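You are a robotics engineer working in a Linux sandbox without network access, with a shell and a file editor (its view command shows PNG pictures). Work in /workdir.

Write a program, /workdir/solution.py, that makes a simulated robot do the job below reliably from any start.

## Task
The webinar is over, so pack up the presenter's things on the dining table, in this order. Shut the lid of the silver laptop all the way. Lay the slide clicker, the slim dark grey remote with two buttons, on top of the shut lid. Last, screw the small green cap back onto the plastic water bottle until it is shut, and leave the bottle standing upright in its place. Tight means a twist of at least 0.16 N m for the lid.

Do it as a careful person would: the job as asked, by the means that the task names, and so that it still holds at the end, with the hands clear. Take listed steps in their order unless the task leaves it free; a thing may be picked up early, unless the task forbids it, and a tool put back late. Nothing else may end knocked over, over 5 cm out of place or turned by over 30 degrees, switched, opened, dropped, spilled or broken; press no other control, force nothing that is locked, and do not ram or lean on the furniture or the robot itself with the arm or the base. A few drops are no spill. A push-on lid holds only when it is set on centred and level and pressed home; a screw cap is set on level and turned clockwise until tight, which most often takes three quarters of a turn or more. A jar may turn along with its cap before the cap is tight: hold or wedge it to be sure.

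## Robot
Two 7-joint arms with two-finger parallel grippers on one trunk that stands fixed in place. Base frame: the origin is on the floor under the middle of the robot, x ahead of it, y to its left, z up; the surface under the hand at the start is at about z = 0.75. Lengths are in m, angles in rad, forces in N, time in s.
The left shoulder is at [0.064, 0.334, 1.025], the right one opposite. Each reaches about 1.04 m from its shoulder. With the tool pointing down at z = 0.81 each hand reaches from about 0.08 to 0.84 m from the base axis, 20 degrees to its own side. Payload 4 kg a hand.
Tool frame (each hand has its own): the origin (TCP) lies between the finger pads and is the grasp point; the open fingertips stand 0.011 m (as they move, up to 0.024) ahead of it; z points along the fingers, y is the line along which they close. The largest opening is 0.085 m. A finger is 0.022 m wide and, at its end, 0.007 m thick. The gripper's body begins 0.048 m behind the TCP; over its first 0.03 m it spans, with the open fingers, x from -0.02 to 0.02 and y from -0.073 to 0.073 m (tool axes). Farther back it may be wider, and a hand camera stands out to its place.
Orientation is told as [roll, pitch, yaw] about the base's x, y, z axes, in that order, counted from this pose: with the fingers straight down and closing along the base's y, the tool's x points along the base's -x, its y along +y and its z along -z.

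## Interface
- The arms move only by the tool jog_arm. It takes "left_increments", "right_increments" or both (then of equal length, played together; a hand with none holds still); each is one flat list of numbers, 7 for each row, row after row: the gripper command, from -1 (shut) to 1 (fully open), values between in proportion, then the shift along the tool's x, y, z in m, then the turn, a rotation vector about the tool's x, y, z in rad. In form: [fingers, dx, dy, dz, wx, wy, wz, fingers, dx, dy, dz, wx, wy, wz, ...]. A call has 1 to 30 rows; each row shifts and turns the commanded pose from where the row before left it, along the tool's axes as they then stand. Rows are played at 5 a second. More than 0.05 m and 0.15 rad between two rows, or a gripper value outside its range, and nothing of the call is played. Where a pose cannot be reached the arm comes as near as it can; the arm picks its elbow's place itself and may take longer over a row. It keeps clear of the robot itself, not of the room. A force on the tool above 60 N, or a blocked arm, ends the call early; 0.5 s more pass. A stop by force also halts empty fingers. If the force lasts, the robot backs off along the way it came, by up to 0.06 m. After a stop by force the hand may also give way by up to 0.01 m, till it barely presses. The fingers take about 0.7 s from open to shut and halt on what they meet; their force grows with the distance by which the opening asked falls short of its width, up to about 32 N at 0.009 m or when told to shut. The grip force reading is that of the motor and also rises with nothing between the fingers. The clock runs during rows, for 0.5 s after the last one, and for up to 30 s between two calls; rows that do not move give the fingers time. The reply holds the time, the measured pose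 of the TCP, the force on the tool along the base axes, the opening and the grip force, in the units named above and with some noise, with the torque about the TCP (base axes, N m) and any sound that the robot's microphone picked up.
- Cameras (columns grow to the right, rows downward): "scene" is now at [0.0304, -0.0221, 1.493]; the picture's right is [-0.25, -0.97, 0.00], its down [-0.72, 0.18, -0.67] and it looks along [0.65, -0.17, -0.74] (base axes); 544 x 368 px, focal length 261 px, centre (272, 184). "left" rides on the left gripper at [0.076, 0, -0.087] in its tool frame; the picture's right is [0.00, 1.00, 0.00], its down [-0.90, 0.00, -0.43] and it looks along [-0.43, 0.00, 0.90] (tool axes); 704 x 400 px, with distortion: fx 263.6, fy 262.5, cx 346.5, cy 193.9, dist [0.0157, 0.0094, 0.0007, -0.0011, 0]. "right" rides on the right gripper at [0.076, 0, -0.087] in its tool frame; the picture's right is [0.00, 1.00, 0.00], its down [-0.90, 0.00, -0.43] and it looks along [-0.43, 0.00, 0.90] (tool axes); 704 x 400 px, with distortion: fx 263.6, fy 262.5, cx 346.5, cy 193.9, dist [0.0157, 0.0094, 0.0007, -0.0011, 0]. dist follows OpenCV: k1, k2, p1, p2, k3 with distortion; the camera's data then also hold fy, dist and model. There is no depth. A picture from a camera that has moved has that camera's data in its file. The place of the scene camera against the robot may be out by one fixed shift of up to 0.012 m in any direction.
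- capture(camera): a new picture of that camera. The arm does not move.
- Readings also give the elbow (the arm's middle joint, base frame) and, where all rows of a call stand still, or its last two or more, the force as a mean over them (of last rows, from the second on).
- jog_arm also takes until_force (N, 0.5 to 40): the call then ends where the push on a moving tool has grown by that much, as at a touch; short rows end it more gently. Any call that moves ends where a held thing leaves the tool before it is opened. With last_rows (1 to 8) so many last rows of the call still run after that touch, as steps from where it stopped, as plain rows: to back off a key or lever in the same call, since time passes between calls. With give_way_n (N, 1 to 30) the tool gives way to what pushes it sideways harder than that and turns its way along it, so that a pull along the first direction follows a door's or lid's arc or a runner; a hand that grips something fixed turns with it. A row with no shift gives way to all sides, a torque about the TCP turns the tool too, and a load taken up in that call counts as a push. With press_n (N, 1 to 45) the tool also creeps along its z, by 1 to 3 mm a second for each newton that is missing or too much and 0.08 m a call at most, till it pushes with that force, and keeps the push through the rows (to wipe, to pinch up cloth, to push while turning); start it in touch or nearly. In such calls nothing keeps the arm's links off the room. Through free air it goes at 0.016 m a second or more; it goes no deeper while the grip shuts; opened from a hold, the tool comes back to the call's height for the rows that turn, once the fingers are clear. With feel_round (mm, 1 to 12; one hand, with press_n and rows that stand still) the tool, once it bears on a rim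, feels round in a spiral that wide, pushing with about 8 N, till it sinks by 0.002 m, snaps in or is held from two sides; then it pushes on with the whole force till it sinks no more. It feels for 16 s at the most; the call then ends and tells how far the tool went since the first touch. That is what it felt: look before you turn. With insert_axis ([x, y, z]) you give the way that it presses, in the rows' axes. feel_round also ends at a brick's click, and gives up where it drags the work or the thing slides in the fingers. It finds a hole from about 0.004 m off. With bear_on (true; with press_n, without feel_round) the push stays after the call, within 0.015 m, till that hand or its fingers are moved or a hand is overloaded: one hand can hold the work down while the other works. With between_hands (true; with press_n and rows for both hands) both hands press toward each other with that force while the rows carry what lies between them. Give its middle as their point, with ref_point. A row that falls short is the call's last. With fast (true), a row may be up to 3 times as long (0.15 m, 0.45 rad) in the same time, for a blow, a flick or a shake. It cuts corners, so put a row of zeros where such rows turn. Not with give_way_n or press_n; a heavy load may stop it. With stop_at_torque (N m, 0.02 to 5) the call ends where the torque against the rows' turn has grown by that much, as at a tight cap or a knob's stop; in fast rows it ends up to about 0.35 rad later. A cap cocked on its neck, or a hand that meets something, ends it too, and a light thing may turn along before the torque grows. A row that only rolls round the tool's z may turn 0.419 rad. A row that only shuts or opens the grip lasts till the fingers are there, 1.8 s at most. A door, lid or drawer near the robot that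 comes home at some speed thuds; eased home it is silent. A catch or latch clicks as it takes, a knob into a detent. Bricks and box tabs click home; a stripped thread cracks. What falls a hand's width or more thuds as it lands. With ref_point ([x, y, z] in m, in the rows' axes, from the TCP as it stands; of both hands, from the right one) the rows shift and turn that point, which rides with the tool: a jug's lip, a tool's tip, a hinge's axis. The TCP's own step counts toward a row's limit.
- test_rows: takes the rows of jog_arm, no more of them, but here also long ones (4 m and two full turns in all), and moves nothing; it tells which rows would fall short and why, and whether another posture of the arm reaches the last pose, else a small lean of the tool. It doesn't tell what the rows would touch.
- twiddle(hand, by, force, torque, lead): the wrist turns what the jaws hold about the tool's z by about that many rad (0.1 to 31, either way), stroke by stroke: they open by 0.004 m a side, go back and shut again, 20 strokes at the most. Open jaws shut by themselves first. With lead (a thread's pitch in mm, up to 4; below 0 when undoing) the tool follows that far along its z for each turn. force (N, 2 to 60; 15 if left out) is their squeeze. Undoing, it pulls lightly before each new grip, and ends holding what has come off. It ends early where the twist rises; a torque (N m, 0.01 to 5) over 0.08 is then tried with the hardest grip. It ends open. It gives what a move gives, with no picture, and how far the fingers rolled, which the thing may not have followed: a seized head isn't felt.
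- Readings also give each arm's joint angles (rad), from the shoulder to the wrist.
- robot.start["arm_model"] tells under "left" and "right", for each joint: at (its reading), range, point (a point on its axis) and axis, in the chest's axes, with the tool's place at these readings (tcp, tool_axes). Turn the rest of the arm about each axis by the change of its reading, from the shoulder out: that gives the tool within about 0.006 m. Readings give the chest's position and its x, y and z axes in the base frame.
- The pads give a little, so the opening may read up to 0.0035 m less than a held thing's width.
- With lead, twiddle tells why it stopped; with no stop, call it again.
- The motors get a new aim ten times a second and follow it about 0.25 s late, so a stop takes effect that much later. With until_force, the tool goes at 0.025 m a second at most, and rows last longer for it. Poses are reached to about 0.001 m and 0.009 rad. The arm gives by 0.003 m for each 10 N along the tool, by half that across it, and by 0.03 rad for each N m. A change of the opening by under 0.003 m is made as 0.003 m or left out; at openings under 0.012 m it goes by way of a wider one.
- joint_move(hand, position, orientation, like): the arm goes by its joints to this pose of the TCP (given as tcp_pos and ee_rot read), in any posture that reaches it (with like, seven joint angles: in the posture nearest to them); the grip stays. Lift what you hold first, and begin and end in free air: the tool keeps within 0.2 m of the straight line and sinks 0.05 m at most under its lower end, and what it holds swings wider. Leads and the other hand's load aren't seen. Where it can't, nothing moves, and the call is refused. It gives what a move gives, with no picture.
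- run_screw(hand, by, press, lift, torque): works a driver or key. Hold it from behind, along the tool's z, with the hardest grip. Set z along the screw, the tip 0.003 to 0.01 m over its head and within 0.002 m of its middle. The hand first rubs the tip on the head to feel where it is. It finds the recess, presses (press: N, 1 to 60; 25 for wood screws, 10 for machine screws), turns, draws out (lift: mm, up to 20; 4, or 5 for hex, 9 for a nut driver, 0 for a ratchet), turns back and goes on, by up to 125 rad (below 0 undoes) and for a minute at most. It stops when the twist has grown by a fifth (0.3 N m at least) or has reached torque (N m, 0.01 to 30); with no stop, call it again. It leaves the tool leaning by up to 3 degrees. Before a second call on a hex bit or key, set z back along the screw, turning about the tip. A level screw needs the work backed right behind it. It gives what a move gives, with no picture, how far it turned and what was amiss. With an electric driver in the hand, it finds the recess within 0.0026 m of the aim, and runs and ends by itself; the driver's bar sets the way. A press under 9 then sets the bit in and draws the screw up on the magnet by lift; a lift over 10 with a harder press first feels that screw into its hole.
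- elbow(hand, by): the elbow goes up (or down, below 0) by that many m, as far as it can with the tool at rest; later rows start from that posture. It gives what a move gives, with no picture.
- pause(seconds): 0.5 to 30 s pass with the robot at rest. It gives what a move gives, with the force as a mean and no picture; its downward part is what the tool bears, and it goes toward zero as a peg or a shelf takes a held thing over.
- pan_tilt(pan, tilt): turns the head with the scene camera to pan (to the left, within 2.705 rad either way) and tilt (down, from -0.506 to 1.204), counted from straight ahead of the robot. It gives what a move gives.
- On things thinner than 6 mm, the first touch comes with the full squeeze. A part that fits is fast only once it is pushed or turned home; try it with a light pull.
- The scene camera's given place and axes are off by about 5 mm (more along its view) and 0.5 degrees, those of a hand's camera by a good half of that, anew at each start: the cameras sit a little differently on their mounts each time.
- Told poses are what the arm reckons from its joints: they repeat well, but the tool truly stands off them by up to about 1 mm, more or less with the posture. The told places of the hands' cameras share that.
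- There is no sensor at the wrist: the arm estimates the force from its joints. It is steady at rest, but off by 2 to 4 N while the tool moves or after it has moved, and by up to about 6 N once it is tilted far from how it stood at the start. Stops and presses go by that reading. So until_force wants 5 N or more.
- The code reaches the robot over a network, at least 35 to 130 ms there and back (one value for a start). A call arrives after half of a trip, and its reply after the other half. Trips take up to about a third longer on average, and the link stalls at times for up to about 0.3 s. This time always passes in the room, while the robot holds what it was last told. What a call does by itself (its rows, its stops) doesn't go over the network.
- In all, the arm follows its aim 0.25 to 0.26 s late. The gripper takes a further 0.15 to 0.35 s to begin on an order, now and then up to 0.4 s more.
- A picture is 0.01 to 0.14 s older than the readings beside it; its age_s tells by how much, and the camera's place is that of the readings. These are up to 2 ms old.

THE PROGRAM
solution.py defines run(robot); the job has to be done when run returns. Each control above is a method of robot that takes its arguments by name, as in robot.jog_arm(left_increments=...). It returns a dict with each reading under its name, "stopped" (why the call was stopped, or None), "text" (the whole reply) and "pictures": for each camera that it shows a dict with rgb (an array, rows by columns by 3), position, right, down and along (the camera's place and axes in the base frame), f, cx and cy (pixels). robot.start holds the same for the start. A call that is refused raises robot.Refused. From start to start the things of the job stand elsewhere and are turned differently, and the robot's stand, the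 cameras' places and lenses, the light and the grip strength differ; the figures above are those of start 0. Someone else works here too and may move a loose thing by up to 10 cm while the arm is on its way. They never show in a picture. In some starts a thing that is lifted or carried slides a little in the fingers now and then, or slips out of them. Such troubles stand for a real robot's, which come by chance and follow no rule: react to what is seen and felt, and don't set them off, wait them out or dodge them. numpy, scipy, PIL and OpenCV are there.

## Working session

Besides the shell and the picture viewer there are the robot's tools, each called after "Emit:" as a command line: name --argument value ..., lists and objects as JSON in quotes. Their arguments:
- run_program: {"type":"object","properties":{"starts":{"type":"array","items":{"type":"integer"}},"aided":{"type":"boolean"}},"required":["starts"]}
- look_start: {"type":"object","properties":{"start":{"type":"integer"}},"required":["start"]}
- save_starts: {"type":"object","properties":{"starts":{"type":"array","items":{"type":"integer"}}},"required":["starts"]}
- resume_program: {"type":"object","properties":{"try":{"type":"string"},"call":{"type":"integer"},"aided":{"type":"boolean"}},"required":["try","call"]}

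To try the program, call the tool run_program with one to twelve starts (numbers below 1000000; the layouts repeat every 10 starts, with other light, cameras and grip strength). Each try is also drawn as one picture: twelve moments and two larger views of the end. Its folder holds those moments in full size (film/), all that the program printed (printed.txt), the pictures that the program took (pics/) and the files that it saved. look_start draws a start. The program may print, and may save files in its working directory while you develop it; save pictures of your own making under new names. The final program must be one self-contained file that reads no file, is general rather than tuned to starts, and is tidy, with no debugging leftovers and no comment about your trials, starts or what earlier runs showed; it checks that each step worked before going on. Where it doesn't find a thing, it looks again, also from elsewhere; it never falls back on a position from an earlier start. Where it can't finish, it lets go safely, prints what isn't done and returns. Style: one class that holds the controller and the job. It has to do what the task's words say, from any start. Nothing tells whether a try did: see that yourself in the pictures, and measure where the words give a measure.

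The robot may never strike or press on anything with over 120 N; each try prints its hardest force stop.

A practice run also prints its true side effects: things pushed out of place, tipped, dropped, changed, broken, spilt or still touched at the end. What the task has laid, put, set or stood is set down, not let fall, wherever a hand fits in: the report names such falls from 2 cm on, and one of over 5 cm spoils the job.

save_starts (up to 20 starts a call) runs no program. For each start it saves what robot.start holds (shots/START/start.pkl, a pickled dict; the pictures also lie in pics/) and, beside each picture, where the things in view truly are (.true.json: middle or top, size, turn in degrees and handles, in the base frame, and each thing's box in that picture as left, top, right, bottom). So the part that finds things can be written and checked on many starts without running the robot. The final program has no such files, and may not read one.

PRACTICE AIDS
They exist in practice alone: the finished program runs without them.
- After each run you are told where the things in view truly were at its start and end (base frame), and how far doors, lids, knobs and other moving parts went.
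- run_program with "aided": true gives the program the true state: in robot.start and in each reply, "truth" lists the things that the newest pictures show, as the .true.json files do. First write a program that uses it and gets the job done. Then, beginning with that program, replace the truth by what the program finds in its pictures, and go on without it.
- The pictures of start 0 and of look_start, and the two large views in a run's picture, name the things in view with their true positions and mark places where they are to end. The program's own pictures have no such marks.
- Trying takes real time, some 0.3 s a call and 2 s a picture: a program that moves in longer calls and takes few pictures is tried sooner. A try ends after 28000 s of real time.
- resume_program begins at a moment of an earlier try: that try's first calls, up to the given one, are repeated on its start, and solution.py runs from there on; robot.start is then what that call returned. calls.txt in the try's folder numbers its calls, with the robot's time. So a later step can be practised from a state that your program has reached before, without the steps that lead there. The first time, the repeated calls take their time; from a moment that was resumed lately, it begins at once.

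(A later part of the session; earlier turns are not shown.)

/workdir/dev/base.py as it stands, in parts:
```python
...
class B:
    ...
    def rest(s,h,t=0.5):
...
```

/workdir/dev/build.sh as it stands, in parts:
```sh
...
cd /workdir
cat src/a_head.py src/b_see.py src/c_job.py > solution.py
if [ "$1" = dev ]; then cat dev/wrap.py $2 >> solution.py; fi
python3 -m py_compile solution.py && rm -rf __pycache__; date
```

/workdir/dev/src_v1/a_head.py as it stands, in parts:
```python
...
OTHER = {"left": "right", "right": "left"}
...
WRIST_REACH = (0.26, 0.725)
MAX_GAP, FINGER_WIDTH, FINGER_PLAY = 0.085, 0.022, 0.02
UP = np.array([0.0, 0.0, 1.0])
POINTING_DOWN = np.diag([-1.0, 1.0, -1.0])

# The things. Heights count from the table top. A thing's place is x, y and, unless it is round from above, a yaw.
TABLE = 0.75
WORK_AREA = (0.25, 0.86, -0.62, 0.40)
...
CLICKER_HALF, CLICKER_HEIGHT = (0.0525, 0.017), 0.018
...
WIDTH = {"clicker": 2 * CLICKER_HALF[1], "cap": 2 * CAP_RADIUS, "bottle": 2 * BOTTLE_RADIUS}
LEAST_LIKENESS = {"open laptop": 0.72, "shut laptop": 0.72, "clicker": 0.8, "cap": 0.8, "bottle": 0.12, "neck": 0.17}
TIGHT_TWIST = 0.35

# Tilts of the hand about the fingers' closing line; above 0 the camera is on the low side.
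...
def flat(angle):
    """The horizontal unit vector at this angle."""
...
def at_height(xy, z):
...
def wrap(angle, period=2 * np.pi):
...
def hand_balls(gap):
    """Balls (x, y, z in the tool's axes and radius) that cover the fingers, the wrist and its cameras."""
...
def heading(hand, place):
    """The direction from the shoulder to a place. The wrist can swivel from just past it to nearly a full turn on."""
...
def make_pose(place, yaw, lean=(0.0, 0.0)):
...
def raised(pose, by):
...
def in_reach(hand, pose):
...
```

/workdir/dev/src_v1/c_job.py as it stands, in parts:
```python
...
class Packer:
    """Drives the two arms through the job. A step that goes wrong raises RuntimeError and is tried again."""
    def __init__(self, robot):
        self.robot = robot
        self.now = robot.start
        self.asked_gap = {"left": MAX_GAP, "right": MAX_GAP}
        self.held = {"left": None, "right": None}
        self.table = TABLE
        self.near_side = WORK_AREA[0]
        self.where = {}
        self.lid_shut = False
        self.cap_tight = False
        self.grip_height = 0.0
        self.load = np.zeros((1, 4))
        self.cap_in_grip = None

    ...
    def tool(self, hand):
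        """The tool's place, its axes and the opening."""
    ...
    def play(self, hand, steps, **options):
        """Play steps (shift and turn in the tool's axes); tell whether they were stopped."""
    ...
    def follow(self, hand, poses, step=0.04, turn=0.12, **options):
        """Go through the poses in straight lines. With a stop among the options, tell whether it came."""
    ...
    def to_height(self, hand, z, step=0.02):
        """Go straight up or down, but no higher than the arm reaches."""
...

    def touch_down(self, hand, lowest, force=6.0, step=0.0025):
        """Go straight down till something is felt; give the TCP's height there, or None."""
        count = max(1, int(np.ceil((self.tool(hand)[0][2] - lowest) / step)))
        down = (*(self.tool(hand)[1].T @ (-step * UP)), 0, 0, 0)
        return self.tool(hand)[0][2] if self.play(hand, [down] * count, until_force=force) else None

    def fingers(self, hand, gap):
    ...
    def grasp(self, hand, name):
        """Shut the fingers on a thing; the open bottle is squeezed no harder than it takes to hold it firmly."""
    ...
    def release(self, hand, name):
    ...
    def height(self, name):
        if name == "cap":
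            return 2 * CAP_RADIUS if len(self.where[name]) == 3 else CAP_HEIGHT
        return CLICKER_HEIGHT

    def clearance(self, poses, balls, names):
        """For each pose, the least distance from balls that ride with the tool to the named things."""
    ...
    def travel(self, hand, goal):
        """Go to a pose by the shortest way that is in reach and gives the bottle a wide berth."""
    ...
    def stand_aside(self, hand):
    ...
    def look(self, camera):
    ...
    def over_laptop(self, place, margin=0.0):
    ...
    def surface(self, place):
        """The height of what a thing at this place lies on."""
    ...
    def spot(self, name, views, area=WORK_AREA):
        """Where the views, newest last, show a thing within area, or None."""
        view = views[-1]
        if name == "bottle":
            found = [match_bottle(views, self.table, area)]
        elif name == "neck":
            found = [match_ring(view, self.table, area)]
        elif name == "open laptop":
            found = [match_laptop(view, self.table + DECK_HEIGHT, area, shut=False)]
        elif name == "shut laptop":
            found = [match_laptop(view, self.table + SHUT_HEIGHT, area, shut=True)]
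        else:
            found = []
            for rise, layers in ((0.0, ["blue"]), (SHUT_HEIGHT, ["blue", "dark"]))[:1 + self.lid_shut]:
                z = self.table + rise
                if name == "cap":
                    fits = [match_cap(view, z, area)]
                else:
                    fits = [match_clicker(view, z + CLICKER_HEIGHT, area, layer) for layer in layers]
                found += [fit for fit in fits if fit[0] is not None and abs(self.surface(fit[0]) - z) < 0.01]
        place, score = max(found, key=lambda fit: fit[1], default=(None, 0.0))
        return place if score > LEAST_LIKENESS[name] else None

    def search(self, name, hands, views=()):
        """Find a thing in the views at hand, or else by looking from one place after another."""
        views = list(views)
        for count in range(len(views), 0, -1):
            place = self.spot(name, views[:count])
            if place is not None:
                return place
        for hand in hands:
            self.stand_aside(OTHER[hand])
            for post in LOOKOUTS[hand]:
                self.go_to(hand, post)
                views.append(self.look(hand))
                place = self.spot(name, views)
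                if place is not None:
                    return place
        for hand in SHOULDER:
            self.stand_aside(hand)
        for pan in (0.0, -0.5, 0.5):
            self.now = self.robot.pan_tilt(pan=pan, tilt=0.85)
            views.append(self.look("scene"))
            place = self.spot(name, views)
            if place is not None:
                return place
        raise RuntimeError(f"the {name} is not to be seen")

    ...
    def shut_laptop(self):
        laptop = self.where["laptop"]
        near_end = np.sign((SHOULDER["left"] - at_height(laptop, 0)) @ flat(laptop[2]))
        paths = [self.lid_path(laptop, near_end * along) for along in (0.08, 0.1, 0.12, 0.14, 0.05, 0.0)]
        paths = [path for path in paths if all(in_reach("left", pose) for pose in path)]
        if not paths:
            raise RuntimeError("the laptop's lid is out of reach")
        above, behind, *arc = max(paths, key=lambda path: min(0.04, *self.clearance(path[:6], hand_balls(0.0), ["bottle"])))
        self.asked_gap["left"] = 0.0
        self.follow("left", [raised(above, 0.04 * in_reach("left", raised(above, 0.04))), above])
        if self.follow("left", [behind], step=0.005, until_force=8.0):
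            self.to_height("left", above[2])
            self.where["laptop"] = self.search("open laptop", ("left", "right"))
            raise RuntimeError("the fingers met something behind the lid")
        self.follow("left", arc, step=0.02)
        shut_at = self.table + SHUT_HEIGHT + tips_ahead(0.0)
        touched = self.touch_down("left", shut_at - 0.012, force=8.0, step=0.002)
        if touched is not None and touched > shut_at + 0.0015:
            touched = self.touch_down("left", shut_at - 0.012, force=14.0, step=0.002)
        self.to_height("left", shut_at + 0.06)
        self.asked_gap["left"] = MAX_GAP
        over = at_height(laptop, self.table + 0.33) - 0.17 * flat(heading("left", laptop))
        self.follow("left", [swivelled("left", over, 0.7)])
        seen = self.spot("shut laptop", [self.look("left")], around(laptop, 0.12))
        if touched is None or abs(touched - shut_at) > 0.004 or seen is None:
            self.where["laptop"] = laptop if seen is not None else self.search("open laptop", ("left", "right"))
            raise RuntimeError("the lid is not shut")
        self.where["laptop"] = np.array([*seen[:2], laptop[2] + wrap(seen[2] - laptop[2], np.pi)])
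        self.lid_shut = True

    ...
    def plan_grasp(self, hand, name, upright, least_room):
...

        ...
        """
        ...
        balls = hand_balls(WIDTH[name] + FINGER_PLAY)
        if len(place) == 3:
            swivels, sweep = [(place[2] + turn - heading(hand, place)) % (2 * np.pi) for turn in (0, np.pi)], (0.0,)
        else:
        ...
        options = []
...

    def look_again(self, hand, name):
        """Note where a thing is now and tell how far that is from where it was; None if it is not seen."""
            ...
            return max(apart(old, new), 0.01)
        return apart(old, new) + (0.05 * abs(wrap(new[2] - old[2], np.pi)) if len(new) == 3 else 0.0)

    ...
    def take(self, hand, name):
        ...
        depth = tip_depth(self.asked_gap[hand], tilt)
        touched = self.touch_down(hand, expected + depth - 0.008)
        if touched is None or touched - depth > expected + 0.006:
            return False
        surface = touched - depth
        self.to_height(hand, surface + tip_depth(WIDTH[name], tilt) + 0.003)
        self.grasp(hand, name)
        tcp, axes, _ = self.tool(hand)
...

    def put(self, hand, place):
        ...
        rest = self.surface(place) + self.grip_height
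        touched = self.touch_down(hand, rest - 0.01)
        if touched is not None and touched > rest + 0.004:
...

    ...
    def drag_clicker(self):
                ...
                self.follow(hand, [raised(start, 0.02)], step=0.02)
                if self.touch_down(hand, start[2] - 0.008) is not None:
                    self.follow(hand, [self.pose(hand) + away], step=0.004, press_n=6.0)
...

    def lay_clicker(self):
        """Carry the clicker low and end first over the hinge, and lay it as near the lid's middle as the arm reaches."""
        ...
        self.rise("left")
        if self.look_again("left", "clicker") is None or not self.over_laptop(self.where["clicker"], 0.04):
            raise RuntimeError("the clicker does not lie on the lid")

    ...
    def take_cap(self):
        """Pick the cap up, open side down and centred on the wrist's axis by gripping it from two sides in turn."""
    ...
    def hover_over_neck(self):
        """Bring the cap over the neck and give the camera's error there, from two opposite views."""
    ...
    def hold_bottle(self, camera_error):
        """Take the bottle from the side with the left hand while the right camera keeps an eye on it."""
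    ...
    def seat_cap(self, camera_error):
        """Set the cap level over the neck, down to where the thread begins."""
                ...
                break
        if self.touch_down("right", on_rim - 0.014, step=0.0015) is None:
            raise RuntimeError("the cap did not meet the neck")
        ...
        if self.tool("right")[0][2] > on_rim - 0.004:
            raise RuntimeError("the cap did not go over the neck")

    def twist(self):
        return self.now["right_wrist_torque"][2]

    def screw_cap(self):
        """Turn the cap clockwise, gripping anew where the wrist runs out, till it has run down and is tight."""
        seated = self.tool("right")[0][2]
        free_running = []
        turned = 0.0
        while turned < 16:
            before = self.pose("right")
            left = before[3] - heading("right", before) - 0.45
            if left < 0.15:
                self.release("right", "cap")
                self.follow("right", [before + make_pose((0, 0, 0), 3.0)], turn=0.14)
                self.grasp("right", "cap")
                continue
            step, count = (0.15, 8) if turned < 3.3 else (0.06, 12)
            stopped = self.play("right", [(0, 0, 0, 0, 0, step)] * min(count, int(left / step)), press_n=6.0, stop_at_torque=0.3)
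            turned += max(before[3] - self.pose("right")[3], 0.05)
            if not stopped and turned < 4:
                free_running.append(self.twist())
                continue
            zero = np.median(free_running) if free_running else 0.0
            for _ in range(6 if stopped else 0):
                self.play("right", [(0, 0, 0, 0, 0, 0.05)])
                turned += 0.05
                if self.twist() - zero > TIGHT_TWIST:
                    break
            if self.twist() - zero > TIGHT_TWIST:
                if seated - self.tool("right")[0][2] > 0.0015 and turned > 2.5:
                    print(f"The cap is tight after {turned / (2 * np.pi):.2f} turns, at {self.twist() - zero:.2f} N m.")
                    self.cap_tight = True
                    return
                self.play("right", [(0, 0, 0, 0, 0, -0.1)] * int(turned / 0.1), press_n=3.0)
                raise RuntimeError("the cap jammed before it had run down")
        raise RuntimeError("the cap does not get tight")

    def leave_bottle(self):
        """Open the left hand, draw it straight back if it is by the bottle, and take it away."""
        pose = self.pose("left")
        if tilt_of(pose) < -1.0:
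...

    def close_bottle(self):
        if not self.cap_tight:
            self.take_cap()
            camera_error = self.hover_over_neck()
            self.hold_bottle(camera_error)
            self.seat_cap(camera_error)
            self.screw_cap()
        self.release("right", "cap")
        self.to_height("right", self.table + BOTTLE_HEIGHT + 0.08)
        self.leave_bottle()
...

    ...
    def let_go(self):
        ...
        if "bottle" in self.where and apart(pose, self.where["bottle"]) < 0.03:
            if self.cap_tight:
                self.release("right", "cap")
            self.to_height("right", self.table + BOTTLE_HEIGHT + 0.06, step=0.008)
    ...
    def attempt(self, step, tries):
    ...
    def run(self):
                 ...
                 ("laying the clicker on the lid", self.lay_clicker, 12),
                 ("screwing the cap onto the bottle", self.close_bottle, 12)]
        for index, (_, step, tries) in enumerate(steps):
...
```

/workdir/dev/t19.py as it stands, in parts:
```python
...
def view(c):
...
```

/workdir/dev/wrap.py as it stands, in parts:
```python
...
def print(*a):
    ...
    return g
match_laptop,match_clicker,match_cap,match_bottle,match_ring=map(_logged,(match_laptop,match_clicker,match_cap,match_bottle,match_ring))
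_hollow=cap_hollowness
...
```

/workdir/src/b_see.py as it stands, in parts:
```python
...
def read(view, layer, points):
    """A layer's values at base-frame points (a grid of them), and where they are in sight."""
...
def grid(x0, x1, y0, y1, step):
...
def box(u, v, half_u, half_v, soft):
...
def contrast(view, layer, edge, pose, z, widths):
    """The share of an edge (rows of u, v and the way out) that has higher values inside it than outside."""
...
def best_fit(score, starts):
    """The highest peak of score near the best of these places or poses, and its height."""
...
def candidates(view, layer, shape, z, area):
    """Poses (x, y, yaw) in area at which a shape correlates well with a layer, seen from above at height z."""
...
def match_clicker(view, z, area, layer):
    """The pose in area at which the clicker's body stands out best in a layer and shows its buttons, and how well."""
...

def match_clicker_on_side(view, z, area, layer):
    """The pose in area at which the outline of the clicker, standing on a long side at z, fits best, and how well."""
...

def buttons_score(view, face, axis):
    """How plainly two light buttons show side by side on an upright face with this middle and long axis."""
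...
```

```bash
cd /workdir; for d in runs/036*; do echo $d; grep -h "CURVE\|YAW" $d/log.txt | awk '{ if ($1=="CURVE") printf "%s %.2f T%s/%s L%s z%s gf%s | ", substr($2,1,1),$3,$4,$5,$6,substr($7,3),$8; else printf "[Y %s %s] ",$2,$3 }'; echo; done; cat dev/t18.py; cat dev/ends.py
```

```text
runs/036_start26
s 0.00 T-0.05/-0.05 L-0.88 z9816 gf20.1 | r 1.04 T-0.07/-0.07 L-0.9 z981 gf20.4 | r 2.10 T-0.04/-0.01 L-0.9 z9803 gf20.7 | r 3.15 T-0.01/-0.07 L-0.96 z9794 gf20.1 | r 4.20 T-0.06/-0.06 L-0.6 z9788 gf20.5 | f 4.25 T-0.06/-0.1 L-0.52 z9788 gf20.4 | f 4.29 T-0.15/-0.15 L-0.48 z9787 gf20.7 | f 4.34 T0.01/-0.01 L-0.43 z9789 gf20.2 | f 4.40 T0.15/0.14 L-0.41 z9786 gf20.1 | f 4.44 T0.16/0.12 L-0.46 z9785 gf20.4 | f 4.49 T0.1/0.09 L-0.58 z9785 gf20.2 | f 4.54 T0.05/0.03 L-0.35 z9786 gf20.5 | f 4.59 T0.1/0.02 L-0.39 z9785 gf20.5 | f 4.64 T0.11/0.11 L-0.28 z9785 gf20.3 | [Y -25.0 -89.0] f 4.69 T0.19/0.19 L-0.27 z9785 gf20.2 | [Y -28.0 -89.0] f 4.73 T0.31/0.28 L-0.15 z9785 gf20.1 | [Y -30.0 -89.0] f 4.78 T0.52/0.47 L-0.12 z9786 gf20.2 | [Y -30.0 -89.0] f 4.83 T0.47/0.44 L-0.12 z9786 gf20.1 | [Y -30.0 -89.0] f 4.88 T0.41/0.4 L-0.14 z9785 gf20.9 | [Y -30.0 -89.0] f 4.93 T0.41/0.34 L-0.03 z9784 gf20.2 | [Y -30.0 -89.0] f 4.98 T0.27/0.3 L-0.06 z978 gf20.3 | [Y -30.0 -89.0] f 5.04 T0.25/0.21 L-0.09 z9779 gf20.9 | [Y -30.0 -89.0] f 5.09 T0.38/0.31 L-0.02 z9777 gf20.6 | [Y -30.0 -89.0] f 5.10 T-0.1/-0.1 L-0.49 z9755 gf20.3 | 
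runs/036_start30
s 0.00 T0.03/0.03 L-0.65 z9832 gf18.4 | r 1.05 T0.03/0.0 L-0.72 z9822 gf17.4 | r 2.10 T0.13/0.16 L-0.8 z9814 gf17.9 | r 3.15 T-0.06/-0.05 L-0.54 z9811 gf18.1 | r 4.20 T0.05/0.01 L-0.63 z98 gf17.5 | f 4.25 T0.06/0.03 L-0.61 z9799 gf17.5 | f 4.30 T0.13/0.06 L-0.58 z9798 gf17.6 | f 4.35 T0.13/0.11 L-0.62 z9798 gf17.8 | f 4.40 T0.25/0.26 L-0.48 z9798 gf17.6 | f 4.45 T0.29/0.28 L-0.47 z9797 gf17.7 | f 4.50 T0.31/0.3 L-0.44 z9797 gf17.9 | f 4.54 T0.36/0.34 L-0.44 z9797 gf17.4 | f 4.59 T0.36/0.35 L-0.41 z9796 gf17.8 | f 4.64 T0.42/0.39 L-0.37 z9796 gf17.8 | [Y -133.0 -165.0] f 4.69 T0.42/0.43 L-0.36 z9796 gf17.7 | [Y -136.0 -165.0] f 4.74 T0.41/0.4 L-0.37 z9796 gf17.7 | [Y -139.0 -165.0] f 4.78 T0.59/0.6 L-0.26 z9795 gf17.5 | [Y -140.0 -165.0] f 4.83 T0.66/0.55 L-0.23 z9796 gf17.0 | [Y -140.0 -165.0] f 4.88 T0.72/0.7 L0.01 z9796 gf17.4 | [Y -140.0 -165.0] f 4.92 T0.68/0.62 L-0.01 z9796 gf17.9 | [Y -140.0 -165.0] f 4.98 T0.58/0.55 L-0.08 z9796 gf17.8 | [Y -140.0 -165.0] f 5.03 T0.59/0.52 L-0.33 z9796 gf17.6 | [Y -140.0 -165.0] f 5.08 T0.6/0.58 L-0.14 z9795 gf17.9 | [Y -140.0 -165.0] f 5.10 T0.09/0.1 L-0.73 z9769 gf18.0 | 
runs/036_start31
s 0.00 T0.23/0.24 L-0.5 z9826 gf15.9 | r 1.04 T0.13/0.13 L-0.54 z9821 gf15.5 | r 2.10 T-0.11/-0.11 L-0.57 z9813 gf15.6 | r 3.14 T0.04/0.04 L-0.45 z9804 gf15.4 | r 4.19 T-0.05/-0.05 L-0.44 z9801 gf16.1 | f 4.24 T-0.12/-0.12 L-0.41 z9801 gf15.8 | f 4.29 T0.08/0.08 L-0.41 z9801 gf15.5 | f 4.34 T0.0/0.02 L-0.29 z98 gf16.1 | f 4.39 T0.24/0.22 L-0.27 z98 gf15.8 | f 4.43 T0.22/0.19 L-0.24 z9801 gf16.0 | f 4.49 T0.22/0.14 L-0.26 z9801 gf16.1 | f 4.54 T0.31/0.19 L-0.3 z9801 gf15.7 | f 4.59 T0.31/0.23 L-0.32 z9801 gf15.5 | f 4.63 T0.26/0.19 L-0.16 z98 gf16.0 | [Y -120.0 -163.0] f 4.69 T0.18/0.12 L-0.08 z9799 gf16.4 | [Y -122.0 -163.0] f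 4.73 T0.22/0.19 L-0.15 z9801 gf15.7 | [Y -125.0 -163.0] f 4.79 T0.23/0.16 L-0.15 z9801 gf15.3 | [Y -127.0 -163.0] f 4.83 T0.48/0.45 L0.08 z98 gf15.7 | [Y -128.0 -163.0] f 4.87 T0.59/0.46 L0.19 z98 gf15.7 | [Y -128.0 -163.0] f 4.92 T0.56/0.51 L0.07 z9799 gf16.5 | [Y -129.0 -164.0] f 4.97 T0.57/0.56 L0.12 z9798 gf15.9 | [Y -130.0 -165.0] f 5.03 T0.72/0.69 L0.17 z9797 gf15.9 | [Y -131.0 -165.0] f 5.07 T0.62/0.57 L0.13 z9796 gf15.8 | [Y -130.0 -165.0] f 5.07 T-0.01/0.0 L-0.43 z9796 gf16.4 | 
runs/036_start33
s 0.00 T-0.1/-0.1 L-0.09 z9829 gf18.7 | r 1.05 T-0.06/-0.04 L-0.09 z982 gf18.2 | r 2.10 T-0.18/-0.16 L-0.02 z9815 gf18.3 | r 3.15 T0.12/0.06 L-0.13 z9807 gf18.9 | r 4.19 T-0.03/-0.07 L-0.1 z9803 gf18.4 | f 4.25 T-0.02/0.0 L-0.11 z9803 gf18.5 | f 4.29 T0.17/0.17 L-0.0 z9803 gf18.8 | f 4.34 T0.1/0.08 L-0.02 z9802 gf18.1 | f 4.40 T0.02/0.0 L0.01 z9802 gf18.4 | f 4.44 T0.21/0.19 L-0.06 z9802 gf18.6 | f 4.49 T0.29/0.27 L-0.03 z9802 gf18.4 | f 4.54 T0.07/-0.04 L-0.05 z9801 gf18.9 | f 4.59 T0.0/-0.02 L0.06 z9802 gf18.8 | f 4.64 T0.25/0.25 L0.06 z9802 gf18.5 | [Y -107.0 134.0] f 4.68 T0.19/0.19 L0.09 z9802 gf18.6 | [Y -110.0 134.0] f 4.74 T0.07/0.04 L0.09 z9801 gf18.9 | [Y -113.0 134.0] f 4.78 T0.23/0.2 L0.21 z9801 gf18.1 | [Y -115.0 133.0] f 4.84 T0.2/0.11 L-0.01 z9798 gf17.6 | [Y -118.0 130.0] f 4.88 T0.32/0.28 L0.27 z9798 gf16.8 | [Y -120.0 128.0] f 4.93 T0.41/0.37 L0.31 z9798 gf17.2 | [Y -120.0 128.0] f 4.98 T0.44/0.4 L0.34 z9797 gf17.1 | [Y -120.0 128.0] f 5.03 T0.44/0.39 L0.41 z9796 gf16.9 | [Y -121.0 127.0] f 5.07 T0.5/0.46 L0.49 z9795 gf16.6 | [Y -121.0 127.0] f 5.07 T-0.22/-0.22 L0.07 z9796 gf17.0 | 
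runs/036_start35
s 0.00 T0.05/0.06 L0.02 z9828 gf19.3 | r 1.05 T0.03/0.02 L-0.07 z982 gf18.7 | r 2.10 T0.0/-0.03 L-0.03 z9814 gf19.1 | r 3.14 T0.0/0.02 L-0.01 z9809 gf19.2 | r 4.20 T0.0/0.02 L-0.1 z98 gf19.3 | f 4.25 T0.04/0.07 L-0.08 z9799 gf19.5 | f 4.29 T0.09/0.08 L-0.08 z9798 gf19.0 | f 4.34 T0.12/0.07 L-0.2 z9797 gf18.8 | f 4.39 T0.08/0.08 L-0.09 z9797 gf19.2 | f 4.44 T0.16/0.16 L0.2 z9796 gf20.1 | f 4.49 T0.13/0.08 L0.21 z9795 gf19.5 | f 4.54 T0.18/0.13 L0.12 z9794 gf19.2 | f 4.59 T0.18/0.17 L0.28 z9793 gf19.1 | f 4.64 T0.17/0.08 L0.11 z9794 gf19.4 | [Y -105.0 44.0] f 4.69 T0.24/0.2 L0.27 z9794 gf19.3 | [Y -108.0 44.0] f 4.73 T0.18/0.17 L0.06 z9792 gf19.2 | [Y -110.0 44.0] f 4.79 T0.26/0.27 L0.25 z9791 gf19.0 | [Y -113.0 43.0] f 4.84 T0.26/0.22 L0.22 z9791 gf17.2 | [Y -116.0 40.0] f 4.89 T0.14/0.14 L0.29 z9792 gf17.9 | [Y -119.0 37.0] f 4.93 T0.39/0.39 L0.41 z9792 gf19.0 | [Y -121.0 35.0] f 4.97 T0.68/0.64 L0.72 z979 gf19.5 | [Y -123.0 33.0] f 5.03 T0.74/0.71 L0.72 z979 gf19.0 | [Y -123.0 33.0] f 5.07 T0.69/0.68 L0.68 z9789 gf19.3 | [Y -123.0 33.0] f 5.07 T-0.08/-0.08 L0.11 z979 gf18.5 | 
runs/036_start37
s 0.00 T0.08/0.1 L0.3 z9833 gf19.6 | r 1.05 T0.08/0.07 L0.34 z9825 gf19.2 | r 2.10 T0.03/0.03 L0.39 z9819 gf18.9 | r 3.15 T0.05/0.05 L0.47 z9812 gf19.3 | r 4.20 T-0.02/-0.01 L0.62 z9803 gf19.3 | f 4.25 T0.09/0.05 L0.69 z9802 gf19.3 | f 4.30 T0.04/0.06 L0.62 z9802 gf19.3 | f 4.35 T0.11/0.11 L0.63 z9802 gf19.4 | f 4.40 T0.14/0.13 L0.65 z9801 gf19.1 | f 4.45 T0.2/0.18 L0.76 z9801 gf19.2 | f 4.49 T0.25/0.23 L0.77 z9801 gf19.4 | f 4.54 T0.3/0.28 L0.83 z9801 gf18.7 | f 4.59 T0.24/0.26 L0.85 z98 gf19.3 | f 4.64 T0.33/0.32 L0.83 z98 gf19.0 | [Y -125.0 -94.0] f 4.69 T0.3/0.32 L0.81 z98 gf19.7 | [Y -127.0 -94.0] f 4.74 T0.33/0.31 L0.88 z9799 gf19.5 | [Y -130.0 -94.0] f 4.78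 T0.47/0.42 L1.08 z9799 gf18.9 | [Y -132.0 -96.0] f 4.85 T0.2/0.17 L0.74 z98 gf18.6 | [Y -135.0 -100.0] f 4.90 T0.17/0.14 L0.73 z9802 gf18.6 | [Y -138.0 -103.0] f 4.93 T0.68/0.67 L1.12 z9801 gf18.4 | [Y -140.0 -104.0] f 4.97 T0.77/0.74 L1.19 z9801 gf18.6 | [Y -141.0 -105.0] f 5.03 T0.83/0.8 L1.26 z98 gf18.5 | [Y -141.0 -105.0] f 5.08 T0.77/0.77 L1.26 z9799 gf18.5 | [Y -141.0 -105.0] f 5.08 T0.05/0.05 L0.62 z98 gf18.5 | 
import re,glob,collections,numpy as np
S=collections.defaultdict(list); N=collections.Counter()
step={'shut_laptop':0.002,'seat_cap':0.0015}
for f in sorted(glob.glob('/workdir/runs/0[2-9]*/log.txt')):
    last={}
    for l in open(f):
        m=re.match(r'#\d+ t=\S+ (\w) (\S+) \[(.*?)\]',l)
        if not m: continue
        h,who,p=m.group(1),m.group(2),np.array(eval('['+m.group(3)+']'))
        if who.startswith('touch_down<') and h in last:
            w=who.split('<')[1]; r=re.search(r'stopped in row (\d+)',l)
            if r: S[w].append((int(r.group(1))*step.get(w,0.0025)-(last[h][2]-p[2]))*1000)
            else: N[w]+=1
        last[h]=p
for w,v in S.items(): print(w,len(v),'nostop',N[w],'overtravel mm: min %.1f med %.1f p90 %.1f max %.1f'%(min(v),np.median(v),np.percentile(v,90),max(v)))
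import cv2,glob,sys,numpy as np
ims=[]
for d in sorted(glob.glob(f'/workdir/runs/{sys.argv[1]}_start*')):
    f=sorted(glob.glob(d+'/pics/*_right.png'))[-1]
    a=cv2.resize(cv2.imread(f)[60:260,230:470],None,fx=1.25,fy=1.25); cv2.putText(a,d.split('start')[-1],(5,25),0,0.8,(0,255,255),2); ims.append(a)
n=5 if len(ims)<=10 else 6
ims+= [np.zeros_like(ims[0])]*(-len(ims)%n)
cv2.imwrite('/workdir/v/a.png',np.vstack([np.hstack(ims[i:i+n]) for i in range(0,len(ims),n)]))
```

```bash
cd /workdir; grep -l "cap slipped out" runs/*/printed.txt | tr '\n' ' '; echo; grep -c "clicker slipped out" runs/*/printed.txt | grep -v ":0" | tr '\n' ' '; echo
python3 - <<'EOF'
import re
def sub(path, old, new, count=1):
    s=open(path).read(); assert s.count(old)>=1, old; assert count==0 or s.count(old)==count, (old, s.count(old))
    open(path,'w').write(s.replace(old,new))
A,B,C='src/a_head.py','src/b_see.py','src/c_job.py'
sub(A,"""# The things. Heights count from the table top. A thing's place is x, y and, unless it is round from above, a yaw.
""","""# The things. Heights count from the table top. A thing's place is x, y and, unless it is round from above, a yaw;
# a clicker that stands on a long side has a roll as well.
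""")
sub(A,"TIGHT_TWIST = 0.35\n","""
# The thread. The twist's reading is noisy, so either one high reading or a lasting twist has to show a tight cap.
FREE_RUN, FULL_RUN = 4.25, 5.0
HIGH_TWIST, LASTING_TWIST = 0.5, 0.25
""")
sub(A,"MAX_GAP, FINGER_WIDTH, FINGER_PLAY = 0.085, 0.022, 0.02\n","MAX_GAP, FINGER_WIDTH, FINGER_PLAY = 0.085, 0.022, 0.02\nOVERTRAVEL = 0.018\n")

s=open(B).read()
a=s.index("def match_clicker_on_side"); b=s.index("def buttons_score")
s=s[:a]+'''def match_fallen_clicker(view, z, area, layer, on_side):
    """The same by the outline alone, which counts for less: the clicker lies face down on z, or stands there on a long side."""
    length, (width, height) = CLICKER_HALF[0], (WIDTH["clicker"], CLICKER_HEIGHT)[::-1 if on_side else 1]
    u, v = grid(-0.066, 0.067, -width / 2 - 0.015, width / 2 + 0.016, 0.003)
    shape = u, v, box(u, v, length, width / 2 + 0.002, 0.004)
    edges = [np.array([(u, side * width / 2, 0, side) for u in np.linspace(-0.042, 0.042, 12)]) for side in (-1, 1)]
    edges += [np.array([(side * length, v, side, 0) for v in (-0.003, 0.0, 0.003)]) for side in (-1, 1)]

    def score(pose):
        camera = [(view["position"][:2] - pose[:2]) @ flat(pose[2] + turn)[:2] for turn in (0, np.pi / 2)]
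        rises = [0.005 if (camera - edge[0, :2]) @ edge[0, 2:] > 0 else height - 0.005 for edge in edges]
        fits = [contrast(view, layer, edge, pose, z + rise, (0.002, 0.004, 0.006)) for edge, rise in zip(edges, rises)]
        return np.average(fits, weights=(3, 3, 2, 2))

    pose, fit = best_fit(score, candidates(view, layer, shape, z + 0.65 * height, area))
    return np.append(pose, np.pi / 2) if on_side and pose is not None else pose, fit - 0.08


'''+s[b:]
open(B,'w').write(s)

sub(C,"""        self.cap_tight = False
""","""        self.clicker_handled = False
        self.cap_on = False
        self.cap_turned = 0.0
        self.twist_zero = 0.0
""")
sub(C,'''    def touch_down(self, hand, lowest, force=6.0, step=0.0025):
        """Go straight down till something is felt; give the TCP's height there, or None."""
        count = max(1, int(np.ceil((self.tool(hand)[0][2] - lowest) / step)))
''','''    def touch_down(self, hand, expected, force=6.0, step=0.0025):
        """Go straight down, at most a little past the expected height, till something is felt; give the height, or None."""
        count = max(1, int(np.ceil((self.tool(hand)[0][2] - expected + OVERTRAVEL) / step)))
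''')
sub(C,'shut_at - 0.012, force','shut_at, force',2)
sub(C,'expected + depth - 0.008)','expected + depth)')
sub(C,'self.touch_down(hand, rest - 0.01','self.touch_down(hand, rest',2)
sub(C,'self.touch_down(hand, start[2] - 0.008)','self.touch_down(hand, start[2])')
sub(C,'''        if self.touch_down("right", on_rim - 0.014, step=0.0015) is None:''','''        if self.touch_down("right", on_rim - 0.004, step=0.0015) is None:''')
sub(C,'''            raise RuntimeError("the cap did not go over the neck")
''','''            raise RuntimeError("the cap did not go over the neck")
        if self.tool("right")[0][2] < on_rim - 0.0105:
            raise RuntimeError("the cap has slid in the fingers")
''')
sub(C,'''        return CLICKER_HEIGHT
''','''        return WIDTH[name] if len(self.where[name]) == 4 else CLICKER_HEIGHT
''')
sub(C,'''                    fits = [match_clicker(view, z + CLICKER_HEIGHT, area, layer) for layer in layers]
''','''                    fits = [match_clicker(view, z + CLICKER_HEIGHT, area, layer) for layer in layers]
                    if self.clicker_handled and max(fit[1] for fit in fits) < 0.9:
                        fits += [match_fallen_clicker(view, z, area, *case) for case in product(layers, (False, True))]
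''')
sub(C,'''        if len(place) == 3:
            swivels, sweep =''','''        if len(place) > 2:
            swivels, sweep =''')
sub(C,"if len(new) == 3 else 0.0)","if len(new) > 2 else 0.0)")
sub(C,'''            self.stand_aside(OTHER[hand])
            self.asked_gap[hand] = WIDTH[name] + FINGER_PLAY
            self.travel(hand, raised(grasp, self.height(name)''','''            self.stand_aside(OTHER[hand])
            if looks and len(self.where[name]) == 4:
                self.tip_clicker(hand, grasp)
                looks = 0
                continue
            self.asked_gap[hand] = WIDTH[name] + FINGER_PLAY
            self.travel(hand, raised(grasp, self.height(name)''')
sub(C,'''        surface = touched - depth
''','''        surface = touched - depth
        self.clicker_handled |= name == "clicker"
''')
sub(C,'''    def lay_clicker(self):''','''    def tip_clicker(self, hand, grasp):
        """Look at both faces of a clicker that stands on a long side, and with the fingers astride it tip it onto its back."""
        place = self.where["clicker"]
        middle = at_height(place, self.surface(place) + CLICKER_HALF[1])
        self.asked_gap[hand] = CLICKER_HEIGHT + FINGER_PLAY
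        balls = hand_balls(self.asked_gap[hand])
        astride = raised(grasp, 0.024)
        options = []
        for face in (flat(place[2] + np.pi / 2), flat(place[2] - np.pi / 2)):
            post, buttons = raised(grasp, 0.1) + make_pose(0.1 * face, 0.0), 0.5
            if in_reach(hand, post) and self.clearance([post], balls, ["bottle"])[0] > 0.02:
                self.travel(hand, post)
                buttons = buttons_score(self.look(hand), middle + CLICKER_HEIGHT / 2 * face, flat(place[2]))
            pushed = astride + make_pose(0.011 * UP - 0.034 * face, 0.0)
            if self.clearance([pushed], balls, ["bottle"])[0] > 0.002:
                options.append((buttons, pushed, middle - 0.026 * face))
        if not options:
            raise RuntimeError("there is no room to tip the clicker over")
        _, pushed, landing = max(options, key=lambda option: option[0])
        self.travel(hand, raised(astride, 0.03))
        if not self.follow(hand, [astride], step=0.004, until_force=6.0):
            self.follow(hand, [pushed], step=0.003)
            self.where["clicker"] = np.array([*landing[:2], place[2]])
        self.to_height(hand, grasp[2] + 0.1)

    def lay_clicker(self):''')
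sub(C,'''        if self.look_again("left", "clicker") is None or not self.over_laptop(self.where["clicker"], 0.04):
''','''        seen = self.look_again("left", "clicker") is not None
        if not seen or len(self.where["clicker"]) == 4 or not self.over_laptop(self.where["clicker"], 0.04):
''')
s=open(C).read()
a=s.index("    def twist(self):"); b=s.index("    def leave_bottle(self):")
s=s[:a]+'''    def twist(self):
        """The twist on the cap, read at rest."""
        self.now = self.robot.pause(seconds=0.5)
        return self.now["right_wrist_torque"][2]

    def run_cap_down(self):
        """Turn the seated cap clockwise for as long as it runs free; the thread has to draw it down."""
        seated, twists = self.pose("right"), [self.twist()]
        for _ in range(10):
            count = min(7, int((FREE_RUN - seated[3] + self.pose("right")[3]) / 0.15))
            self.play("right", [(0, 0, 0, 0, 0, 0.15)] * count, press_n=6.0, stop_at_torque=0.4)
            twist = self.twist()
            if count < 1 or twist - np.median(twists) > HIGH_TWIST:
                break
            twists.append(twist)
        sunk, turned = (seated - self.pose("right"))[2:4]
        if sunk < 0.0015 or turned < 2.5:
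            self.play("right", [(0, 0, 0, 0, 0, -0.1)] * int(turned / 0.1 + 2), press_n=3.0)
            raise RuntimeError("the cap did not run down the thread")
        self.cap_on, self.cap_turned, self.twist_zero = True, turned, np.median(twists)

    def screw_cap_on(self):
        self.take_cap()
        camera_error = self.hover_over_neck()
        self.hold_bottle(camera_error)
        self.seat_cap(camera_error)
        self.run_cap_down()

    def tighten_cap(self):
        """Turn the cap on in small steps till it is tight. Where the wrist runs out, grip anew and hold the bottle harder."""
        twists = []
        while self.cap_turned < 2 * FULL_RUN:
            pose = self.pose("right")
            if pose[3] - heading("right", pose) < 0.35:
                self.release("right", "cap")
                self.follow("right", [pose + make_pose((0, 0, 0), np.pi)], turn=0.14)
                self.grasp("right", "cap")
                if self.held["left"]:
                    self.fingers("left", self.asked_gap["left"] - 0.003)
            self.play("right", [(0, 0, 0, 0, 0, 0.05)])
            self.cap_turned += 0.05
            twists.append(self.twist() - self.twist_zero)
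            if twists[-1] > HIGH_TWIST or self.cap_turned > FULL_RUN and np.mean(twists[-8:]) > LASTING_TWIST:
                print(f"The cap is tight after {self.cap_turned / (2 * np.pi):.2f} turns, at {max(twists):.2f} N m.")
                return
        raise RuntimeError("the cap does not get tight")

'''+s[b:]
open(C,'w').write(s)
sub(C,'''    def close_bottle(self):
        if not self.cap_tight:
            self.take_cap()
            camera_error = self.hover_over_neck()
            self.hold_bottle(camera_error)
            self.seat_cap(camera_error)
            self.screw_cap()
        self.release("right", "cap")
''','''    def stand_bottle(self):
        """Take both hands off the closed bottle and see that it stands in its place."""
        self.release("right", "cap")
''')
sub(C,"            if self.cap_tight:\n","            if self.cap_on:\n")
sub(C,'''                 ("screwing the cap onto the bottle", self.close_bottle, 12)]''','''                 ("screwing the cap onto the bottle", self.screw_cap_on, 12),
                 ("tightening the cap", self.tighten_cap, 1),
                 ("leaving the bottle standing in its place", self.stand_bottle, 2)]''')
sub('dev/wrap.py',"match_laptop,match_clicker,match_cap,match_bottle,match_ring=map(_logged,(match_laptop,match_clicker,match_cap,match_bottle,match_ring))",
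"""match_laptop,match_clicker,match_cap,match_bottle,match_ring,match_fallen_clicker=map(_logged,(match_laptop,match_clicker,match_cap,match_bottle,match_ring,match_fallen_clicker))
_btn=buttons_score
def buttons_score(*a):
    r=_btn(*a); print('=== buttons',round(r,2)); return r
_tw=Packer.twist
def _twist(self):
    r=_tw(self); print('      twist',r,'turned',round(self.cap_turned,2),'zero',self.twist_zero); return r
Packer.twist=_twist""")
EOF
cat > dev/x_side.py <<'EOF'
def _main(log):
    P=Packer(log)
    P.where={k:np.array(v) for k,v in WHERE.items()}
    P.lid_shut=True; P.near_side=min(v[0] for v in WHERE.values())+0.02; P.clicker_handled=True
    P.asked_gap['right']=0.0
    print("=== laid",P.attempt(P.lay_clicker,6))
    print("===",P.attempt(P.screw_cap_on,6) and P.attempt(P.tighten_cap,1) and P.attempt(P.stand_bottle,2))
WHERE={'laptop':[0.715,0.193,2.635],'bottle':[0.621,-0.199],'cap':[0.45,-0.1]}
EOF
grep -n "^#4[3-8] " runs/036_start26/log.txt | cut -c1-200; sed -n 44,49p runs/036_start26/calls.txt | cut -c1-150; dev/build.sh dev dev/x_side.py
```

```text
runs/012_start5/printed.txt runs/012_start9/printed.txt 
runs/012_start5/printed.txt:1 runs/012_start9/printed.txt:1 runs/017_start5/printed.txt:2 runs/017_start9/printed.txt:2 runs/018_start5/printed.txt:2 runs/020_start5/printed.txt:3 runs/030_start37/printed.txt:1 runs/032_start140/printed.txt:1 runs/036_start26/printed.txt:1 
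59:#43 t=109.9 r to_height<take [0.5302, -0.2653, 0.7782] [0.005, 0.494, -2.745] F [0.7, 0.1, -0.3] Tz -0.22 g 0.0544 0.1
60:#44 t=111.6 r fingers<grasp [0.5303, -0.2653, 0.7783] [0.005, 0.494, -2.745] F [0.9, -0.1, -0.2] Tz -0.21 g 0.034 20.9
61:#45 t=113.2 r to_height<set_down [0.5302, -0.2658, 0.8256] [0.005, 0.494, -2.745] F [0.5, 0.9, -0.6] Tz -0.2 g 0.034 0.3
62:#46 t=114.0 r travel<set_down [0.5259, -0.2627, 0.8246] [0.005, 0.494, -2.745] F [0.8, 0.1, -0.4] Tz -0.12 g 0.0 15.3 stopped in row 1 (right hand): the held thing left the tool
64:#47 t=115.6 r to_height<rise [0.5253, -0.263, 0.9246] [0.005, 0.494, -2.747] F [0.5, 0.9, -1.0] Tz -0.05 g 0.0 15.3
44 111.6 s jog_arm
45 113.2 s jog_arm
46 114.0 s jog_arm
47 115.6 s jog_arm
48 116.7 s pause
49 116.7 s capture
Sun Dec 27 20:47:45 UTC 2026
```

```bash
cd /workdir; for s in 5 9; do grep -n -B7 -A3 "cap slipped out" runs/012_start$s/printed.txt | cut -c1-220; echo; done
```

```text
105-#90 t=168.7 r fingers<release [0.4617, -0.1014, 0.7759] [0.0, -0.003, -2.564] F [-1.3, 0.3, -2.3] Tz -0.09 g 0.0542 0.2
106-#91 t=171.6 r take_cap<close_bottle [0.4619, -0.1014, 0.7759] [0.002, -0.001, 2.145] F [-0.6, -1.6, -0.9] Tz 0.08 g 0.0542 0.1
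107-#92 t=173.4 r fingers<grasp [0.4619, -0.1014, 0.7758] [0.001, 0.0, 2.154] F [-0.8, -0.8, -1.5] Tz 0.11 g 0.0315 29.0
108-#94 pic19 right take_cap<close_bottle s=[0.712, 0.195, 0.782],61.0,0 w=[0.665, -0.183, 0.856],46.0,0 l=[0.462, -0.102, 0.757],29.0,0 [0.4619, -0.1014, 0.7758]
109-      match_cap [ 0.4615 -0.1042] 0.861 0.4s
110-#95 t=176.3 r to_height<take_cap [0.4615, -0.1015, 0.8162] [0.001, 0.0, 2.154] F [-0.9, 0.5, -1.3] Tz -0.11 g 0.0315 28.7
111-#96 t=178.3 r travel<hover_over_neck [0.5311, -0.13, 0.9472] [0.005, -0.002, 2.386] F [-0.7, 1.2, -1.2] Tz -0.1 g 0.0 23.1 heard: thud stopped in row 7 (right hand): the held thing left the tool
112:Trouble: the cap slipped out of the fingers.
113-#97 t=179.5 r travel<pick [0.4609, -0.1018, 0.8735] [0.002, 0.0, 2.718] F [-2.5, 1.5, 1.4] Tz 0.05 g 0.0536 0.0
114-#99 pic20 right look_again<pick s=[0.712, 0.195, 0.782],61.0,0 w=[0.665, -0.183, 0.856],46.0,0 l=[0.546, -0.076, 0.766],102.0,90 [0.4614, -0.1019, 0.8738]
115-      match_cap [ 0.5498 -0.0733] 0.388 0.4s

100-#85 t=172.7 r fingers<release [0.5009, -0.1516, 0.7761] [-0.002, 0.0, -1.45] F [-0.5, -1.3, -0.6] Tz -0.07 g 0.0545 0.1
101-#86 t=175.7 r take_cap<close_bottle [0.5004, -0.1515, 0.7758] [-0.007, -0.004, -3.028] F [0.1, -2.6, -0.6] Tz -0.15 g 0.0545 0.0
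102-#87 t=177.2 r fingers<grasp [0.501, -0.1514, 0.7761] [-0.005, -0.003, -3.026] F [0.4, -2.8, -0.2] Tz -0.08 g 0.0313 29.7
103-#89 pic18 right take_cap<close_bottle s=[0.732, 0.154, 0.782],-29.0,0 w=[0.468, -0.389, 0.856],163.0,0 l=[0.501, -0.151, 0.757],0.0,0 [0.501, -0.1514, 0.7761]
104-      match_cap [ 0.499  -0.1513] 0.922 0.4s
105-#90 t=180.3 r to_height<take_cap [0.5006, -0.1522, 0.8158] [-0.007, -0.003, -3.027] F [-1.3, -1.5, -0.7] Tz -0.1 g 0.0313 29.8
106-#91 t=182.6 r travel<hover_over_neck [0.4834, -0.2688, 0.9712] [-0.004, 0.002, 2.838] F [1.3, -3.4, -1.2] Tz -0.12 g 0.0 24.4 heard: thud stopped in row 9 (right hand): the held thing left the tool
107:Trouble: the cap slipped out of the fingers.
108-#92 t=184.0 r travel<pick [0.5002, -0.1511, 0.8722] [0.004, -0.002, 2.834] F [0.2, -2.1, 0.1] Tz -0.02 g 0.0545 0.0
109-#94 pic19 right look_again<pick s=[0.732, 0.154, 0.782],-29.0,0 w=[0.468, -0.389, 0.856],163.0,0 l=[0.53, -0.233, 0.756],-92.0,180 [0.5002, -0.1513, 0.8729]
110-      match_cap [ 0.5262 -0.2336] 0.976 0.4s
```

Emit:
resume_program --try "036_start26" --call 47 --aided true

```text
start 26: the program ran to its end; ended at 4914 s after 908 calls; force stops 0; side effects: none; picture: runs/037_start26/film.png
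truly, at the start (base frame, m): laptop lid middle [0.645, 0.071, 0.872], turned to 101.5 degrees (shut 0.0, open 105.0); slide clicker middle [0.463, -0.203, 0.759], turned 15.0 degrees; laptop middle [0.717, 0.199, 0.759], turned 151.0 degrees; water bottle middle [0.621, -0.199, 0.856], turned -89.0 degrees; clicker back button middle [0.469, -0.201, 0.768], slid to -0.0 (shut 0.0, open 0.002); clicker next button middle [0.492, -0.195, 0.768], slid to -0.0 (shut 0.0, open 0.002); lid middle [0.45, -0.1, 0.756], turned 0.0 degrees; mouse wheel middle [0.382, 0.218, 0.772], turned to 0.0 degrees (shut 0.0, open 360.0); left mouse button middle [0.395, 0.209, 0.771], slid to -0.0 (shut 0.0, open 0.001); right mouse button middle [0.369, 0.226, 0.771], slid to -0.0 (shut 0.0, open 0.001)
truly, at the end (base frame, m): laptop lid middle [0.715, 0.193, 0.77], turned to -0.0 degrees (shut 0.0, open 105.0); slide clicker middle [0.663, -0.554, 0.767], turned 49.0 degrees; laptop middle [0.718, 0.199, 0.758], turned 151.0 degrees; water bottle middle [0.621, -0.199, 0.856], turned -89.0 degrees; lid middle [0.621, -0.199, 0.96], turned -29.0 degrees; calla lily bunch middle [0.935, -0.111, 0.911], turned 0.0 degrees; computer mouse middle [0.399, 0.237, 0.768], turned 146.0 degrees; mouse pad middle [0.424, 0.252, 0.762], turned 0.0 degrees; right mouse button middle [0.371, 0.225, 0.771], slid to -0.0 (shut 0.0, open 0.001); mouse wheel middle [0.384, 0.216, 0.772], turned to 0.0 degrees (shut 0.0, open 360.0); left mouse button middle [0.397, 0.207, 0.771], slid to -0.0 (shut 0.0, open 0.001); glass vase middle [0.947, -0.11, 0.806], turned 0.0 degrees; microphone head middle [0.81, -0.54, 0.892], turned to 0.0 degrees (shut 0.0, open 60.0); round placemat middle [0.916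, -0.134, 0.751], turned 0.0 degrees
truly, parts that move: laptop lid turns from 0 (shut) to 105 (open) degrees: 101.5 at the start, -0 to 101.5 on the way, -0 at the end; clicker back button slides from 0 (shut) to 2 (open) mm: -0 at the start, -0 to -0 on the way, -0 at the end; clicker next button slides from 0 (shut) to 2 (open) mm: -0 at the start, -0 to -0 on the way, -0 at the end; mouse wheel turns from 0 (shut) to 360 (open) degrees: 0 at the start, 0 to 0 on the way, 0 at the end; left mouse button slides from 0 (shut) to 1 (open) mm: -0 at the start, -0 to -0 on the way, -0 at the end; right mouse button slides from 0 (shut) to 1 (open) mm: -0 at the start, -0 to -0 on the way, -0 at the end; quieter key slides from 0 (shut) to 2 (open) mm: -0 at the start, -0 to -0 on the way, -0 at the end; louder key slides from 0 (shut) to 2 (open) mm: -0 at the start, -0 to -0 on the way, -0 at the end
Trouble: the fingers found no way round the clicker.
=== buttons 1.0
=== buttons 0.99
=== buttons 0.99
=== buttons 0.4
=== buttons 0.41
=== buttons 0.98
=== buttons 0.41
=== buttons 0.99
=== buttons 0.99
=== buttons 0.4
=== buttons 0.99
=== buttons 0.36
=== buttons 0.96
=== buttons 0.36
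=== buttons 0.96
=== buttons 0.37
Trouble: the fingers found no way round the clicker.
=== buttons 0.36
=== buttons 0.98
=== buttons 0.96
=== buttons 0.38
=== buttons 0.36
=== buttons 0.97
=== buttons 0.98
=== buttons 0.36
=== buttons 0.94
=== buttons 0.38
=== buttons 0.38
=== buttons 0.99
=== buttons 0.4
=== buttons 0.93
Trouble: the fingers found no way round the clicker.
=== buttons 0.39
=== buttons 0.98
=== buttons 0.41
=== buttons 0.96
=== buttons 0.4
=== buttons 0.97
=== buttons 0.99
=== buttons 0.98
Trouble: the fingers found no way round the clicker.
Trouble: the fingers found no way round the clicker.
Trouble: the fingers found no way round the clicker.
=== laid False
Trouble: the cap has slid in the fingers.
The cap is tight after 0.77 turns, at 0.53 N m.
=== True
```

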